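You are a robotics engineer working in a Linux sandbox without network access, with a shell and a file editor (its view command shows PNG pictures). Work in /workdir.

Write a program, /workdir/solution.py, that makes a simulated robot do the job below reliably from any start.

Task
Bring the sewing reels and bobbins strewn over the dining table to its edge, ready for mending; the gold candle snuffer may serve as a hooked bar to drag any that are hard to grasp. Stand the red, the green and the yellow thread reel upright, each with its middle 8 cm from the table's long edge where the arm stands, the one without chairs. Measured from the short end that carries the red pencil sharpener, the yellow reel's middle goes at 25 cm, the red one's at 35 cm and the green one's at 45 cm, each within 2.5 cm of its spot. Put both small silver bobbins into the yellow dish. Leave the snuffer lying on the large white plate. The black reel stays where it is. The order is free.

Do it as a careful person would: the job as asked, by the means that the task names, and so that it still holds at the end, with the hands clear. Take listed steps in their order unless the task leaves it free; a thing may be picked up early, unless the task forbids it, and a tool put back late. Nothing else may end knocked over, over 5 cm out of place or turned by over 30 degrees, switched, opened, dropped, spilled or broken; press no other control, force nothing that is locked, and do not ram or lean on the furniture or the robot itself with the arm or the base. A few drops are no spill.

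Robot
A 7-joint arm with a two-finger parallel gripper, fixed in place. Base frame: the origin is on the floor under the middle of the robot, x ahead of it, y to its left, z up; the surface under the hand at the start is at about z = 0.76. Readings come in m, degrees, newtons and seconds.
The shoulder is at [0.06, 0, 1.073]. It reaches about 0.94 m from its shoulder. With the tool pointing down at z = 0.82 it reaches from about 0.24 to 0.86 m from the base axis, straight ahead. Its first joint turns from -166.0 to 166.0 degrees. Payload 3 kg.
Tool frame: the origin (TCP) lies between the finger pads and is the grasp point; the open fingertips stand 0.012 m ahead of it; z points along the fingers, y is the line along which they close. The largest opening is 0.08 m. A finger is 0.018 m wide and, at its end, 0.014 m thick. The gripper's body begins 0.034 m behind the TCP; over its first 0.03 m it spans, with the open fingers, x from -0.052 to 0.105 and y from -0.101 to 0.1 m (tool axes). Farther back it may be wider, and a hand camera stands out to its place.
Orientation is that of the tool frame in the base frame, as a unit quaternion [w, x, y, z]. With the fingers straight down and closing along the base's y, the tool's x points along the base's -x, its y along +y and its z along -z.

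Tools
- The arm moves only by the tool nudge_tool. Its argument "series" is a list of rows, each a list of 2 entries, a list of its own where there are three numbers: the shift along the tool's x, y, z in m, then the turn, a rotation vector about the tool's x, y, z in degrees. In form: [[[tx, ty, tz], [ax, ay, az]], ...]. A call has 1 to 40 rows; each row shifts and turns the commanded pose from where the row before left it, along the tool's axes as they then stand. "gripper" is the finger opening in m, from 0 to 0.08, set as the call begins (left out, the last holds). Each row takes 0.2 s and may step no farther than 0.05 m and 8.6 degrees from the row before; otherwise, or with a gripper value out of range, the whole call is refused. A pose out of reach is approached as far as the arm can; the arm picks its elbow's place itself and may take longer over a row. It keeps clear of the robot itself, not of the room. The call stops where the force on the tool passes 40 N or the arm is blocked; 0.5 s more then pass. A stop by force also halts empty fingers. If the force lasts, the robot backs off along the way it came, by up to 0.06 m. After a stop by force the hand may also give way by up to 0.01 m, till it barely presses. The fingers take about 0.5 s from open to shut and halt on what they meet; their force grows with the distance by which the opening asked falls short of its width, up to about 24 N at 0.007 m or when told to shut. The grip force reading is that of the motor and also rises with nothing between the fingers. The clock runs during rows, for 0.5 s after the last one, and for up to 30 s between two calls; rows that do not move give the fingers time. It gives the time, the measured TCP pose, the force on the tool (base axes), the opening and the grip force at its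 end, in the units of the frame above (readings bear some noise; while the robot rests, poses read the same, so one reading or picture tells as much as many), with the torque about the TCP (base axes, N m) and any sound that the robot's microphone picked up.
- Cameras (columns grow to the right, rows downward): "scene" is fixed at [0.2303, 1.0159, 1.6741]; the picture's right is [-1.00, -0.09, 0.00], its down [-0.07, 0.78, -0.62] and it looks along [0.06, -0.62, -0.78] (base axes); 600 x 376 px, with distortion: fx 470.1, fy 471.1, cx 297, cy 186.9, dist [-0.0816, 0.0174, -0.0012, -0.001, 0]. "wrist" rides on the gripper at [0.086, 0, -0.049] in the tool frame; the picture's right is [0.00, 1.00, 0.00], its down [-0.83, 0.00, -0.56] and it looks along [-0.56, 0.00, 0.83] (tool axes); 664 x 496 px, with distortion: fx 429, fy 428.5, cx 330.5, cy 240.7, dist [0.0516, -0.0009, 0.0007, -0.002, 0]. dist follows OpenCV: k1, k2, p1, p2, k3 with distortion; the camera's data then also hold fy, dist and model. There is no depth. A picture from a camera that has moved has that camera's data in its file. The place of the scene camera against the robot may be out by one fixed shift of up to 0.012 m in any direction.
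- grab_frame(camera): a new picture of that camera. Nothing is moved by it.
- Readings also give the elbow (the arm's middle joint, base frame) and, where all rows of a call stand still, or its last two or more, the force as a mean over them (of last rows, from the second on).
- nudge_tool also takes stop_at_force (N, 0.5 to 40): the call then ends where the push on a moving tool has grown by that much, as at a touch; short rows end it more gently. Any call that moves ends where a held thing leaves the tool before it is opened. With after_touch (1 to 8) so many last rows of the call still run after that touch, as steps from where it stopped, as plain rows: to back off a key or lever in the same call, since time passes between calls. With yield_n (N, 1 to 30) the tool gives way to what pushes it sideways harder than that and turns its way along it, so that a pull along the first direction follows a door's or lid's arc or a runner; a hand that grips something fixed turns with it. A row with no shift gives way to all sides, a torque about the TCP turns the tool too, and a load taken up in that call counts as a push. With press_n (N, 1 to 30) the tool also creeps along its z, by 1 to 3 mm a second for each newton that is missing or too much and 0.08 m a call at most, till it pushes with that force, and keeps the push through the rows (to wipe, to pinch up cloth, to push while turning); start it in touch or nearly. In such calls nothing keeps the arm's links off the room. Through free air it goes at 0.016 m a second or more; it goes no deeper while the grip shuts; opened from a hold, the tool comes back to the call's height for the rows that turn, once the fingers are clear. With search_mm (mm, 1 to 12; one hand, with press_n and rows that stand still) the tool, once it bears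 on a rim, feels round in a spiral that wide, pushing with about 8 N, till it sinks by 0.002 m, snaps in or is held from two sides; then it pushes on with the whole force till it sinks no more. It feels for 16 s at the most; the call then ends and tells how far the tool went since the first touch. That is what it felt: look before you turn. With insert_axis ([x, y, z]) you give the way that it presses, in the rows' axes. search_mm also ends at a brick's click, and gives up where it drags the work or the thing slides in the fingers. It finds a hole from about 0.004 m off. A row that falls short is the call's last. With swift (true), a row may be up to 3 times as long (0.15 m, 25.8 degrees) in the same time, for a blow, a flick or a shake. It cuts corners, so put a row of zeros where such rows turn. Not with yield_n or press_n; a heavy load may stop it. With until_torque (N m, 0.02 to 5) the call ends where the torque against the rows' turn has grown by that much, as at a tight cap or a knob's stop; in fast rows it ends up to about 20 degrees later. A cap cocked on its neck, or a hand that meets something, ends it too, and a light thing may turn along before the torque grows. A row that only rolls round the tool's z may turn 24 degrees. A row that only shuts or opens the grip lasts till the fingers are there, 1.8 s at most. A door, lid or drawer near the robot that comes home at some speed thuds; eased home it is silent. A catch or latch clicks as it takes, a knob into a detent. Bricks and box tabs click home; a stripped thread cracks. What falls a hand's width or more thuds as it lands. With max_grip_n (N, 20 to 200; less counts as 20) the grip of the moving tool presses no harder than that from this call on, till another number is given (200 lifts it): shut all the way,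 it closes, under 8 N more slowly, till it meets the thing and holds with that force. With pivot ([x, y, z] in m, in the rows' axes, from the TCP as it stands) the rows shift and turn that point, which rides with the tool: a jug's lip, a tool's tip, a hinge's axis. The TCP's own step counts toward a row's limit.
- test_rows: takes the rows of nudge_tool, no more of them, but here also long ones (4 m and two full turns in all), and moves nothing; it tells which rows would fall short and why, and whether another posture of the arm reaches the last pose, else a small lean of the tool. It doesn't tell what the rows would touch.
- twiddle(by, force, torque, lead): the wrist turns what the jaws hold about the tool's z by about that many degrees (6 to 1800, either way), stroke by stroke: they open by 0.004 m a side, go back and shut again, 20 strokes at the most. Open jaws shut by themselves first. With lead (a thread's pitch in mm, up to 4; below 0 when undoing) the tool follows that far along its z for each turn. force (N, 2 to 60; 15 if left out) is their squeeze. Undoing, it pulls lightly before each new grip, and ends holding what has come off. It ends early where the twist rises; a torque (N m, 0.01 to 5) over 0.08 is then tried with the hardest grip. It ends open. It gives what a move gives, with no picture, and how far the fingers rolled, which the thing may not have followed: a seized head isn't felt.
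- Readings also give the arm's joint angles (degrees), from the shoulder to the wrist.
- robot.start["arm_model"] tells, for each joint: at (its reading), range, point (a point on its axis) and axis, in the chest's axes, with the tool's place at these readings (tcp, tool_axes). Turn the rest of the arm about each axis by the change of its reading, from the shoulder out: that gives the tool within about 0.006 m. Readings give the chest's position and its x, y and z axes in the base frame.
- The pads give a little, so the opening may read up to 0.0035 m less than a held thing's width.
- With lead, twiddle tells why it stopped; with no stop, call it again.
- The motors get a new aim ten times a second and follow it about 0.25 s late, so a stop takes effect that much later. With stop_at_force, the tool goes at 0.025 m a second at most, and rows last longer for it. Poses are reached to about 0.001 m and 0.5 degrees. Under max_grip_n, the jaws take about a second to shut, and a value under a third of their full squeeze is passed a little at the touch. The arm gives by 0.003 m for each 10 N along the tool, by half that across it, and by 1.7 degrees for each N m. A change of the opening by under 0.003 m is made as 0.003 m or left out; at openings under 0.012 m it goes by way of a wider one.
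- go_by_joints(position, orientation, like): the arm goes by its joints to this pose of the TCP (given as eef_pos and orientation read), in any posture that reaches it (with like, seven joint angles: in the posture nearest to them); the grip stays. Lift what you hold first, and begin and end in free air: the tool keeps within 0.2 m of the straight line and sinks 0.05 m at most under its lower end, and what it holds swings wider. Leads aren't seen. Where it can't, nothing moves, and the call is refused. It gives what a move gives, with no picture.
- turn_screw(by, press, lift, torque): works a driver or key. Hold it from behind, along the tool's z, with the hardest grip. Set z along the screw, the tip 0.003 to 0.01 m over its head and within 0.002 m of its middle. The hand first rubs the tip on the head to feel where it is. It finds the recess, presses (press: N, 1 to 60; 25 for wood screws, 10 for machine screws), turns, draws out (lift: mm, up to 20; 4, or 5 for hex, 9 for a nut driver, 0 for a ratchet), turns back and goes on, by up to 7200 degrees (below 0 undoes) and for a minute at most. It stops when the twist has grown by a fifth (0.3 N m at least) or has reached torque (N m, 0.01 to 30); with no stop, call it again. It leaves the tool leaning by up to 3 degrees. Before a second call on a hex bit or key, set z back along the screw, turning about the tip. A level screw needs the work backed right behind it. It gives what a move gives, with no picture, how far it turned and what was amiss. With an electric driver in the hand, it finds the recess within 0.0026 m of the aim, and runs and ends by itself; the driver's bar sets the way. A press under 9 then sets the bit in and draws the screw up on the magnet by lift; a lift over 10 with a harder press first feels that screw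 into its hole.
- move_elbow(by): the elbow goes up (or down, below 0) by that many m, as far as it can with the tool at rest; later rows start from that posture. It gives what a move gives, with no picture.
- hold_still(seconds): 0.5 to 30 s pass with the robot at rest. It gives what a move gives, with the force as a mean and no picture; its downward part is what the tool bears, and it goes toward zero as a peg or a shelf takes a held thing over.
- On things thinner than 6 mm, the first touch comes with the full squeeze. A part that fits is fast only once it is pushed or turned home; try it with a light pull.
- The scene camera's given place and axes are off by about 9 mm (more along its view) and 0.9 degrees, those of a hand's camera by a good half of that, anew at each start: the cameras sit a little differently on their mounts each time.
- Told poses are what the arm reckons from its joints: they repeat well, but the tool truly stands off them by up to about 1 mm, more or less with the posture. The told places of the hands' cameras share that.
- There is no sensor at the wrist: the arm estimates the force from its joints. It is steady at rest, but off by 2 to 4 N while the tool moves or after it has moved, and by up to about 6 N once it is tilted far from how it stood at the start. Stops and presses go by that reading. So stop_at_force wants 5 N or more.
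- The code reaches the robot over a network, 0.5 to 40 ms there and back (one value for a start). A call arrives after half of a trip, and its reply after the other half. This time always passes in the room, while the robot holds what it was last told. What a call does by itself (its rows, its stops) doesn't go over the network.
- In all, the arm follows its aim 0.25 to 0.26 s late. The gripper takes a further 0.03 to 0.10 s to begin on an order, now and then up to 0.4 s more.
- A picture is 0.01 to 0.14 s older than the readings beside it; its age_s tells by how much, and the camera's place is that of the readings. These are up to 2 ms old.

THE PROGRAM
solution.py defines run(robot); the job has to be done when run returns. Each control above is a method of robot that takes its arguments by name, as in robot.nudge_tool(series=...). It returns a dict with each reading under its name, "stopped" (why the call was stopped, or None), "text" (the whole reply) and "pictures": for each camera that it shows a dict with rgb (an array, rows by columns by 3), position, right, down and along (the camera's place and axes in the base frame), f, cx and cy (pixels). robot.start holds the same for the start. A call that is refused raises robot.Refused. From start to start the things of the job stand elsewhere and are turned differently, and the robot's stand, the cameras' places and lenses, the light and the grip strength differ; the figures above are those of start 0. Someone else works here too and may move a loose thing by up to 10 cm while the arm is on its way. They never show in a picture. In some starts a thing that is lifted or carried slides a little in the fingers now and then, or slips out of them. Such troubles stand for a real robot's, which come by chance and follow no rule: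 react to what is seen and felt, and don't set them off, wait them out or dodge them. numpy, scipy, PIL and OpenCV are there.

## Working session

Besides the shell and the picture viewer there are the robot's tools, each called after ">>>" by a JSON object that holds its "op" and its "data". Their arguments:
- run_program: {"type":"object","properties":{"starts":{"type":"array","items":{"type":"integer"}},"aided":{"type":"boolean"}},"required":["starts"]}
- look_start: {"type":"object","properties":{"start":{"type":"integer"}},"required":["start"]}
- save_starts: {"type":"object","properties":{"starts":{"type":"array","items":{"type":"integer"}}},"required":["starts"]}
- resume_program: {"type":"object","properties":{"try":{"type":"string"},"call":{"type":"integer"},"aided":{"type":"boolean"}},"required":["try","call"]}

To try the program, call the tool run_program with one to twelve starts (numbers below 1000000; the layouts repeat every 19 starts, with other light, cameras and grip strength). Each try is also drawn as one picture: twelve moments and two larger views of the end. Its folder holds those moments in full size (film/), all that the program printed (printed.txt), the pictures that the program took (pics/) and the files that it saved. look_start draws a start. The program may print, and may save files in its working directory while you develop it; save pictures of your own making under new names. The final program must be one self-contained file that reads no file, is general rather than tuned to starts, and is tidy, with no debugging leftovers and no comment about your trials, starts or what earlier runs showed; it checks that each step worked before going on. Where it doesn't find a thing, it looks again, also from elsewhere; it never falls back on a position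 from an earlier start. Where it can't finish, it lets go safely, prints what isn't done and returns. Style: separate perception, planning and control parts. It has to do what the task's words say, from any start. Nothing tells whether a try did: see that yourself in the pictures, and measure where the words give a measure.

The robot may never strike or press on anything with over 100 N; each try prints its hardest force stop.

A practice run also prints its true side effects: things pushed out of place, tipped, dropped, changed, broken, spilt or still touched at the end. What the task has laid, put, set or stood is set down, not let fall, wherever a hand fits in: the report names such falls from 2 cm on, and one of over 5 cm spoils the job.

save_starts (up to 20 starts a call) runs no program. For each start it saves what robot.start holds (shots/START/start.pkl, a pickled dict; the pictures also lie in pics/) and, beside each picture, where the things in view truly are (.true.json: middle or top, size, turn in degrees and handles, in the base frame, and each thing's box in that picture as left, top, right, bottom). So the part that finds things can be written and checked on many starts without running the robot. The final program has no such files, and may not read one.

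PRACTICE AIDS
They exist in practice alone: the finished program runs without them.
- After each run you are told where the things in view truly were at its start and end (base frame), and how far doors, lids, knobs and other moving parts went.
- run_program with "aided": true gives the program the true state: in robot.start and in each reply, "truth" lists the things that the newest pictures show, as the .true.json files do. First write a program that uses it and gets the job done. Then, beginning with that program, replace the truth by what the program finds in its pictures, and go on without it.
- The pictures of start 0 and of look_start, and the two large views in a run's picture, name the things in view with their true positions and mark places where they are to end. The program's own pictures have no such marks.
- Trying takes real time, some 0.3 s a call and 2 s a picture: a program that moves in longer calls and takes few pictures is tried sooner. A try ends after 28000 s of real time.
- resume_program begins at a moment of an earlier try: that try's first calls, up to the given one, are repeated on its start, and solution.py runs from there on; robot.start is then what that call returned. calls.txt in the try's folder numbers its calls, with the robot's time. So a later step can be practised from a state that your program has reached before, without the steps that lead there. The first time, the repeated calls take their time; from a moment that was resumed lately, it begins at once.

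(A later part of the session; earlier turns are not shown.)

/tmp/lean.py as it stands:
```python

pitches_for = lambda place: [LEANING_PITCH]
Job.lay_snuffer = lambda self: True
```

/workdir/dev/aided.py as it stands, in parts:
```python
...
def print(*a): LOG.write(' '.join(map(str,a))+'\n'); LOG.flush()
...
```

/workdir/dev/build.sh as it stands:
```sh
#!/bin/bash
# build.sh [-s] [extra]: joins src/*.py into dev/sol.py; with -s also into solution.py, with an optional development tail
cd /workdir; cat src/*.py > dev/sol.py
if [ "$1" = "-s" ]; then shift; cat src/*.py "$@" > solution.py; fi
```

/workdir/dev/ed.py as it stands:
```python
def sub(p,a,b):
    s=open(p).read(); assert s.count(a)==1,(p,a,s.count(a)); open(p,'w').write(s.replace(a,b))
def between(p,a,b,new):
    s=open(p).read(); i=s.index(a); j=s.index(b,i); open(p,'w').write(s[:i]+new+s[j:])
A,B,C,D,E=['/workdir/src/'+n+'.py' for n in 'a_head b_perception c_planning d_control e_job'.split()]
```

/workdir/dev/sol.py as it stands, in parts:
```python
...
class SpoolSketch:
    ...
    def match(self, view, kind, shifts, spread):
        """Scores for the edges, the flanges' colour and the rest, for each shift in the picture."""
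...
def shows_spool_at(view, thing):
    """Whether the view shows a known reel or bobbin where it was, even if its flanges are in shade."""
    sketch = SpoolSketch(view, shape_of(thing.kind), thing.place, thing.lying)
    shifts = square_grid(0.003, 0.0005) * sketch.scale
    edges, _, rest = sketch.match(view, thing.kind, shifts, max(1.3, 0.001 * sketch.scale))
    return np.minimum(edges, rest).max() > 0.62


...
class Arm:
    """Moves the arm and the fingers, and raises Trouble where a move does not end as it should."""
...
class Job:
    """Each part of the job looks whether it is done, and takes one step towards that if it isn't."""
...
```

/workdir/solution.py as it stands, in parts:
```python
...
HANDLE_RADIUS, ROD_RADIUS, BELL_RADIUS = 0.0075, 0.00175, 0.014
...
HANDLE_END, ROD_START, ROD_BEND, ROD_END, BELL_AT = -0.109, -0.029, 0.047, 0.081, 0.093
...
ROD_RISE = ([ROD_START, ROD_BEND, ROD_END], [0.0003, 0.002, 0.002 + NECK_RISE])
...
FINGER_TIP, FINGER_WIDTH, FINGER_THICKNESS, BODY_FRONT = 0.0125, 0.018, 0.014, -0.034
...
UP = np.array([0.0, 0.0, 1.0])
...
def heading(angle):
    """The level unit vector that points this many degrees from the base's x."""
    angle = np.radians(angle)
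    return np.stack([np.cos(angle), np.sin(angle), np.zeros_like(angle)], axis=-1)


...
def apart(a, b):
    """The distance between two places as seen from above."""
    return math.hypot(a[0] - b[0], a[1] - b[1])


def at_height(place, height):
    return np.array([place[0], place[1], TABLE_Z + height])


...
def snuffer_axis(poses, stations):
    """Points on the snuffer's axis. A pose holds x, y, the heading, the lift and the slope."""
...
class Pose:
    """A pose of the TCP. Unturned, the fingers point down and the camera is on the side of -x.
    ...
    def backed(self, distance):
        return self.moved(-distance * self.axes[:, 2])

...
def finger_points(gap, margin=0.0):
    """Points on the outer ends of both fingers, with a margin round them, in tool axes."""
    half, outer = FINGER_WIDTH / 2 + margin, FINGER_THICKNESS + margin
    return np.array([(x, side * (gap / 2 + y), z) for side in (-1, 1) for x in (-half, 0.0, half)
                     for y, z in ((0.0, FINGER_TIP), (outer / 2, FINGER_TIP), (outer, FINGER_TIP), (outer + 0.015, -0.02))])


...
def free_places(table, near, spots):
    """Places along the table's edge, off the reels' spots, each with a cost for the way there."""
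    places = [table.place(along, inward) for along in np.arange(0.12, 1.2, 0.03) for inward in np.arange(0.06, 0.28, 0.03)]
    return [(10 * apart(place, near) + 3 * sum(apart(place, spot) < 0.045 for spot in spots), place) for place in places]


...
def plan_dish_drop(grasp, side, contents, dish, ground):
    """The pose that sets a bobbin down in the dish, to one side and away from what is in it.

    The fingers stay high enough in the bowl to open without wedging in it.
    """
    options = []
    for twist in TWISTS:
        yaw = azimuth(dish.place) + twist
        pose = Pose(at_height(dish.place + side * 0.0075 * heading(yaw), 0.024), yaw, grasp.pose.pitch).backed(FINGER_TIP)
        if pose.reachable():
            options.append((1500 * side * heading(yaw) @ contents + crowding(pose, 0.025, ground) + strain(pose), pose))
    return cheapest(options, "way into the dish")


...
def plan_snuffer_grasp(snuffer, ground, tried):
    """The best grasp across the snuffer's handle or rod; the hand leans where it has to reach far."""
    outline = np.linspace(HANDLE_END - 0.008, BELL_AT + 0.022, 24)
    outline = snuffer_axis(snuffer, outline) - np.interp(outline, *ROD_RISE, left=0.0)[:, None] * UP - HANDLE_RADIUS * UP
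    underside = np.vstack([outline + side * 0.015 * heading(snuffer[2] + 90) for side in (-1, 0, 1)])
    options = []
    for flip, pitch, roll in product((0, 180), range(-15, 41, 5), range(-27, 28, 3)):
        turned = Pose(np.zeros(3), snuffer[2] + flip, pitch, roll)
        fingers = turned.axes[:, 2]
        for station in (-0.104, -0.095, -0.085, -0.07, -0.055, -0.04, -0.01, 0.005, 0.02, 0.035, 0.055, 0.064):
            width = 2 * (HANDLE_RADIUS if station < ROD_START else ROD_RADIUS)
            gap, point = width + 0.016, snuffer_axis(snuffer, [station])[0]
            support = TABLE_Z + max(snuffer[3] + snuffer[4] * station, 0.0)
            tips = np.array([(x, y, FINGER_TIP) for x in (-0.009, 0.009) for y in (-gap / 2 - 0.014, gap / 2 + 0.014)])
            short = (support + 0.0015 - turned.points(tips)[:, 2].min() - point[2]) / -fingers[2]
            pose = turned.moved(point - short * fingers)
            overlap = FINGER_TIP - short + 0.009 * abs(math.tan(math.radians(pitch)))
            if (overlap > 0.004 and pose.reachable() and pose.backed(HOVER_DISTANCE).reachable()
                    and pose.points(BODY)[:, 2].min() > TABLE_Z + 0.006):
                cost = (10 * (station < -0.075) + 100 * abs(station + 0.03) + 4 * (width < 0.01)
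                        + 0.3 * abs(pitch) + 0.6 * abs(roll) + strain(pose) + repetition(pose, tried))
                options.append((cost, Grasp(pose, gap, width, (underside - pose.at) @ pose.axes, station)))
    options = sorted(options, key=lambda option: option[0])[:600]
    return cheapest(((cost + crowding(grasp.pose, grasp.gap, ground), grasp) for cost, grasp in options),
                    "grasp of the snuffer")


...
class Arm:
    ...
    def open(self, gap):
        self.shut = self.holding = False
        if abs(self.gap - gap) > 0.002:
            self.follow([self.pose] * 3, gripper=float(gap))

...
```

View /tmp/c.png

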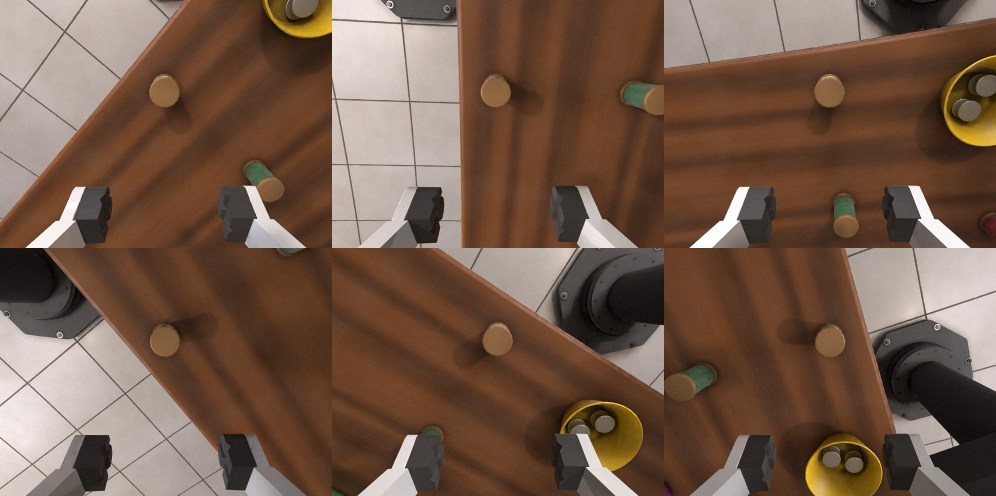

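```bash
cd /workdir && python3 - <<'E'
import sys; sys.path.insert(0,'dev')
from ed import *
sub(B,'''where it was, even if its flanges are in shade."""''','''where it was, even in shade or from straight above."""''')
sub(B,'''    edges, _, rest = sketch.match(view, thing.kind, shifts, max(1.3, 0.001 * sketch.scale))
    return np.minimum(edges, rest).max() > 0.62''','''    edges, ends, rest = sketch.match(view, thing.kind, shifts, max(1.3, 0.001 * sketch.scale))
    return np.minimum(edges, np.maximum(ends, rest)).max() > 0.62''')
E
cat >> /tmp/lean.py <<'E'
Job.gather_bobbins = lambda self: True
_view0 = Arm.view
def _limited(self, mount):
    if len(_PICS) > 70: raise RuntimeError('picture budget used up')
    return _view0(self, mount)
Arm.view = _limited
E
dev/build.sh -s dev/tail.py /tmp/lean.py
```

```text
(no output)
```

>>> {"op": "run_program", "data": {"starts": [9,3], "aided": true}}

```text
start 9: the program ran to its end; ended at 147 s after 101 calls; force stops 0; side effects: none; picture: runs/023_start9/film.png
truly, at the start (base frame, m): reel of thread middle [0.42, 0.256, 0.78], turned 115.0 degrees; front of the dining table top [0.019, 0.394, 0.76], turned -7.0 degrees; reel of thread middle [0.275, 0.461, 0.78], turned -167.0 degrees; reel of thread middle [0.438, 0.393, 0.78], turned -168.0 degrees; bobbin middle [0.378, 0.361, 0.766], turned 6.0 degrees; sweet dish middle [0.287, 0.301, 0.778], turned 45.0 degrees; bobbin middle [0.689, 0.321, 0.766], turned 32.0 degrees; candle snuffer middle [0.525, 0.749, 0.774], turned 7.0 degrees; side plate middle [0.032, 0.406, 0.77], turned -162.0 degrees
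truly, at the end (base frame, m): reel of thread middle [0.707, 0.262, 0.78], turned 99.0 degrees; front of the dining table top [0.019, 0.394, 0.76], turned -7.0 degrees; reel of thread middle [0.608, 0.273, 0.78], turned 156.0 degrees; reel of thread middle [0.508, 0.285, 0.78], turned 178.0 degrees; bobbin middle [0.378, 0.361, 0.766], turned 6.0 degrees; sweet dish middle [0.287, 0.301, 0.778], turned 45.0 degrees; bobbin middle [0.689, 0.321, 0.766], turned 32.0 degrees; candle snuffer middle [0.525, 0.749, 0.774], turned 7.0 degrees; side plate middle [0.032, 0.406, 0.77], turned -162.0 degrees; sponge middle [0.521, 0.558, 0.776]; tin of shoe polish middle [0.658, 0.522, 0.768], turned -7.0 degrees; long lighter middle [0.346, 0.616, 0.77], turned 83.0 degrees; long lighter button middle [0.344, 0.598, 0.784], slid to -0.0 (shut 0.0, open 0.005)
truly, parts that move: tv remote three key slides from 0 (shut) to 2 (open) mm: -0 at the start, -0 to -0 on the way, -0 at the end; tv remote two key slides from 0 (shut) to 2 (open) mm: -0 at the start, -0 to -0 on the way, -0 at the end; tv remote one key slides from 0 (shut) to 2 (open) mm: -0 at the start, -0 to -0 on the way, -0 at the end; calculator equals key slides from 0 (shut) to 2 (open) mm: -0 at the start, -0 to -0 on the way, -0 at the end; calculator back key slides from 0 (shut) to 2 (open) mm: -0 at the start, -0 to -0 on the way, -0 at the end; calculator zero key slides from 0 (shut) to 2 (open) mm: -0 at the start, -0 to -0 on the way, -0 at the end; calculator plus key slides from 0 (shut) to 2 (open) mm: -0 at the start, -0 to -0 on the way, -0 at the end; calculator clear key slides from 0 (shut) to 2 (open) mm: -0 at the start, -0 to -0 on the way, -0 at the end
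Done: the reels stand on their spots, the bobbins are in the dish, the snuffer is on the plate.

start 3: the program ran to its end; ended at 136 s after 98 calls; force stops 0; side effects: none; picture: runs/023_start3/film.png
truly, at the start (base frame, m): reel of thread middle [0.656, 0.183, 0.78], turned 166.0 degrees; front of the dining table top [0.214, 0.624, 0.76], turned -47.0 degrees; reel of thread middle [0.549, 0.265, 0.78], turned -114.0 degrees; reel of thread middle [0.519, 0.344, 0.78], turned -50.0 degrees; bobbin middle [0.275, 0.615, 0.766], turned 21.0 degrees; sweet dish middle [0.417, 0.371, 0.778], turned -162.0 degrees; bobbin middle [0.727, 0.119, 0.766], turned 84.0 degrees; candle snuffer middle [0.671, 0.533, 0.774], turned 43.0 degrees; side plate middle [0.109, 0.758, 0.77], turned 70.0 degrees; reel of thread middle [0.825, 0.004, 0.78], turned -47.0 degrees
truly, at the end (base frame, m): reel of thread middle [0.657, 0.08, 0.78], turned 156.0 degrees; front of the dining table top [0.214, 0.624, 0.76], turned -47.0 degrees; reel of thread middle [0.588, 0.152, 0.78], turned -125.0 degrees; reel of thread middle [0.52, 0.226, 0.78], turned -60.0 degrees; bobbin middle [0.275, 0.615, 0.766], turned 21.0 degrees; sweet dish middle [0.417, 0.371, 0.778], turned -162.0 degrees; bobbin middle [0.727, 0.119, 0.766], turned 84.0 degrees; candle snuffer middle [0.671, 0.533, 0.774], turned 43.0 degrees; side plate middle [0.109, 0.758, 0.77], turned 70.0 degrees; sponge middle [0.703, 0.425, 0.776]; tin of shoe polish middle [0.785, 0.31, 0.768], turned -47.0 degrees; long lighter middle [0.607, 0.582, 0.77], turned 43.0 degrees; long lighter button middle [0.595, 0.57, 0.784], slid to -0.0 (shut 0.0, open 0.005); reel of thread middle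 [0.825, 0.004, 0.78], turned -47.0 degrees
truly, parts that move: calculator equals key slides from 0 (shut) to 2 (open) mm: -0 at the start, -0 to -0 on the way, -0 at the end; tv remote channel down key slides from 0 (shut) to 2 (open) mm: -0 at the start, -0 to -0 on the way, -0 at the end; calculator back key slides from 0 (shut) to 2 (open) mm: -0 at the start, -0 to -0 on the way, -0 at the end; tv remote three key slides from 0 (shut) to 2 (open) mm: -0 at the start, -0 to -0 on the way, -0 at the end; tv remote two key slides from 0 (shut) to 2 (open) mm: -0 at the start, -0 to -0 on the way, -0 at the end; tv remote one key slides from 0 (shut) to 2 (open) mm: -0 at the start, -0 to -0 on the way, -0 at the end; calculator zero key slides from 0 (shut) to 2 (open) mm: -0 at the start, -0 to -0 on the way, -0 at the end; calculator clear key slides from 0 (shut) to 2 (open) mm: -0 at the start, -0 to -0 on the way, -0 at the end
Done: the reels stand on their spots, the bobbins are in the dish, the snuffer is on the plate.
```

```bash
cd /workdir && dev/build.sh -s && awk 'length>120{print FILENAME": "FNR": "length}' src/*.py; python3 - <<'E'
import ast,re,collections
s=open('/workdir/solution.py').read(); t=ast.parse(s)
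words=collections.Counter(re.findall(r'[A-Za-z_]\w*',s))
for n in ast.walk(t):
    if isinstance(n,(ast.FunctionDef,ast.ClassDef)) and words[n.name]<2: print('unused def',n.name)
    if isinstance(n,ast.alias) and words[(n.asname or n.name).split('.')[-1]]<2: print('unused import',n.name)
for n in t.body:
    if isinstance(n,ast.Assign):
        for x in ast.walk(n.targets[0]):
            if isinstance(x,ast.Name) and words[x.id]<2: print('unused const',x.id)
for f in ast.walk(t):
    if isinstance(f,ast.FunctionDef):
        st={x.id for x in ast.walk(f) if isinstance(x,ast.Name) and isinstance(x.ctx,ast.Store)}|{a.arg for a in f.args.args}
        ld={x.id for x in ast.walk(f) if isinstance(x,ast.Name) and isinstance(x.ctx,ast.Load)}
        u=st-ld-{'_','self'}
        if u: print(f.name,u)
E
grep -n -i "start [0-9]\|trial\|debug\|earlier run\|open(\|truth" solution.py
```

```text
src/c_planning.py: 171: 124
src/c_planning.py: 249: 123
src/c_planning.py: 250: 121
src/c_planning.py: 289: 122
src/c_planning.py: 304: 121
unused def run
carve {'votes'}
1302:    def open(self, gap):
1325:        self.open(0.0)
1389:                self.arm.open(min(self.arm.gap + 0.01, MAX_GAP))
1415:        self.arm.open(MAX_GAP)
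1506:        self.arm.open(grasp.gap)
1566:        self.arm.open(gap)
```

```bash
cd /workdir && sed -i 's/def open(self/def spread(self/; s/self\.open(/self.spread(/; s/arm\.open(/arm.spread(/' src/*.py && python3 - <<'E'
import sys; sys.path.insert(0,'dev')
from ed import *
sub(C,'''    return np.array([(x, side * (gap / 2 + y), z) for side in (-1, 1) for x in (-half, 0.0, half)
                     for y, z in ((0.0, FINGER_TIP), (outer / 2, FINGER_TIP), (outer, FINGER_TIP), (outer + 0.015, -0.02))])
''','''    profile = ((0.0, FINGER_TIP), (outer / 2, FINGER_TIP), (outer, FINGER_TIP), (outer + 0.015, -0.02))
    return np.array([(x, side * (gap / 2 + y), z) for side in (-1, 1) for x in (-half, 0.0, half) for y, z in profile])
''')
sub(C,'''    places = [table.place(along, inward) for along in np.arange(0.12, 1.2, 0.03) for inward in np.arange(0.06, 0.28, 0.03)]
    return [(10 * apart(place, near) + 3 * sum(apart(place, spot) < 0.045 for spot in spots), place) for place in places]
''','''    places = [table.place(*pair) for pair in product(np.arange(0.12, 1.2, 0.03), np.arange(0.06, 0.28, 0.03))]
    return [(10 * apart(place, near) + 3 * sum(apart(place, spot) < 0.045 for spot in spots), place)
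            for place in places]
''')
sub(C,'''        pose = Pose(at_height(dish.place + side * 0.0075 * heading(yaw), 0.024), yaw, grasp.pose.pitch).backed(FINGER_TIP)
''','''        tips = at_height(dish.place + side * 0.0075 * heading(yaw), 0.024)
        pose = Pose(tips, yaw, grasp.pose.pitch).backed(FINGER_TIP)
''')
sub(C,'''    outline = np.linspace(HANDLE_END - 0.008, BELL_AT + 0.022, 24)
    outline = snuffer_axis(snuffer, outline) - np.interp(outline, *ROD_RISE, left=0.0)[:, None] * UP - HANDLE_RADIUS * UP
''','''    stations = np.linspace(HANDLE_END - 0.008, BELL_AT + 0.022, 24)
    outline = snuffer_axis(snuffer, stations) - np.outer(HANDLE_RADIUS + np.interp(stations, *ROD_RISE, left=0.0), UP)
''')
sub(D,'''    def spread(self, gap):
''','''    def spread(self, gap):
        """Sets the fingers to an opening at which they hold nothing."""
''')
E
dev/build.sh -s && awk 'length>120{print FILENAME": "FNR": "length}' src/*.py; python3 -c "import solution" && rm -rf __pycache__; wc -l solution.py; cp solution.py dev/cand_024.py
```

```text
1654 solution.py
```

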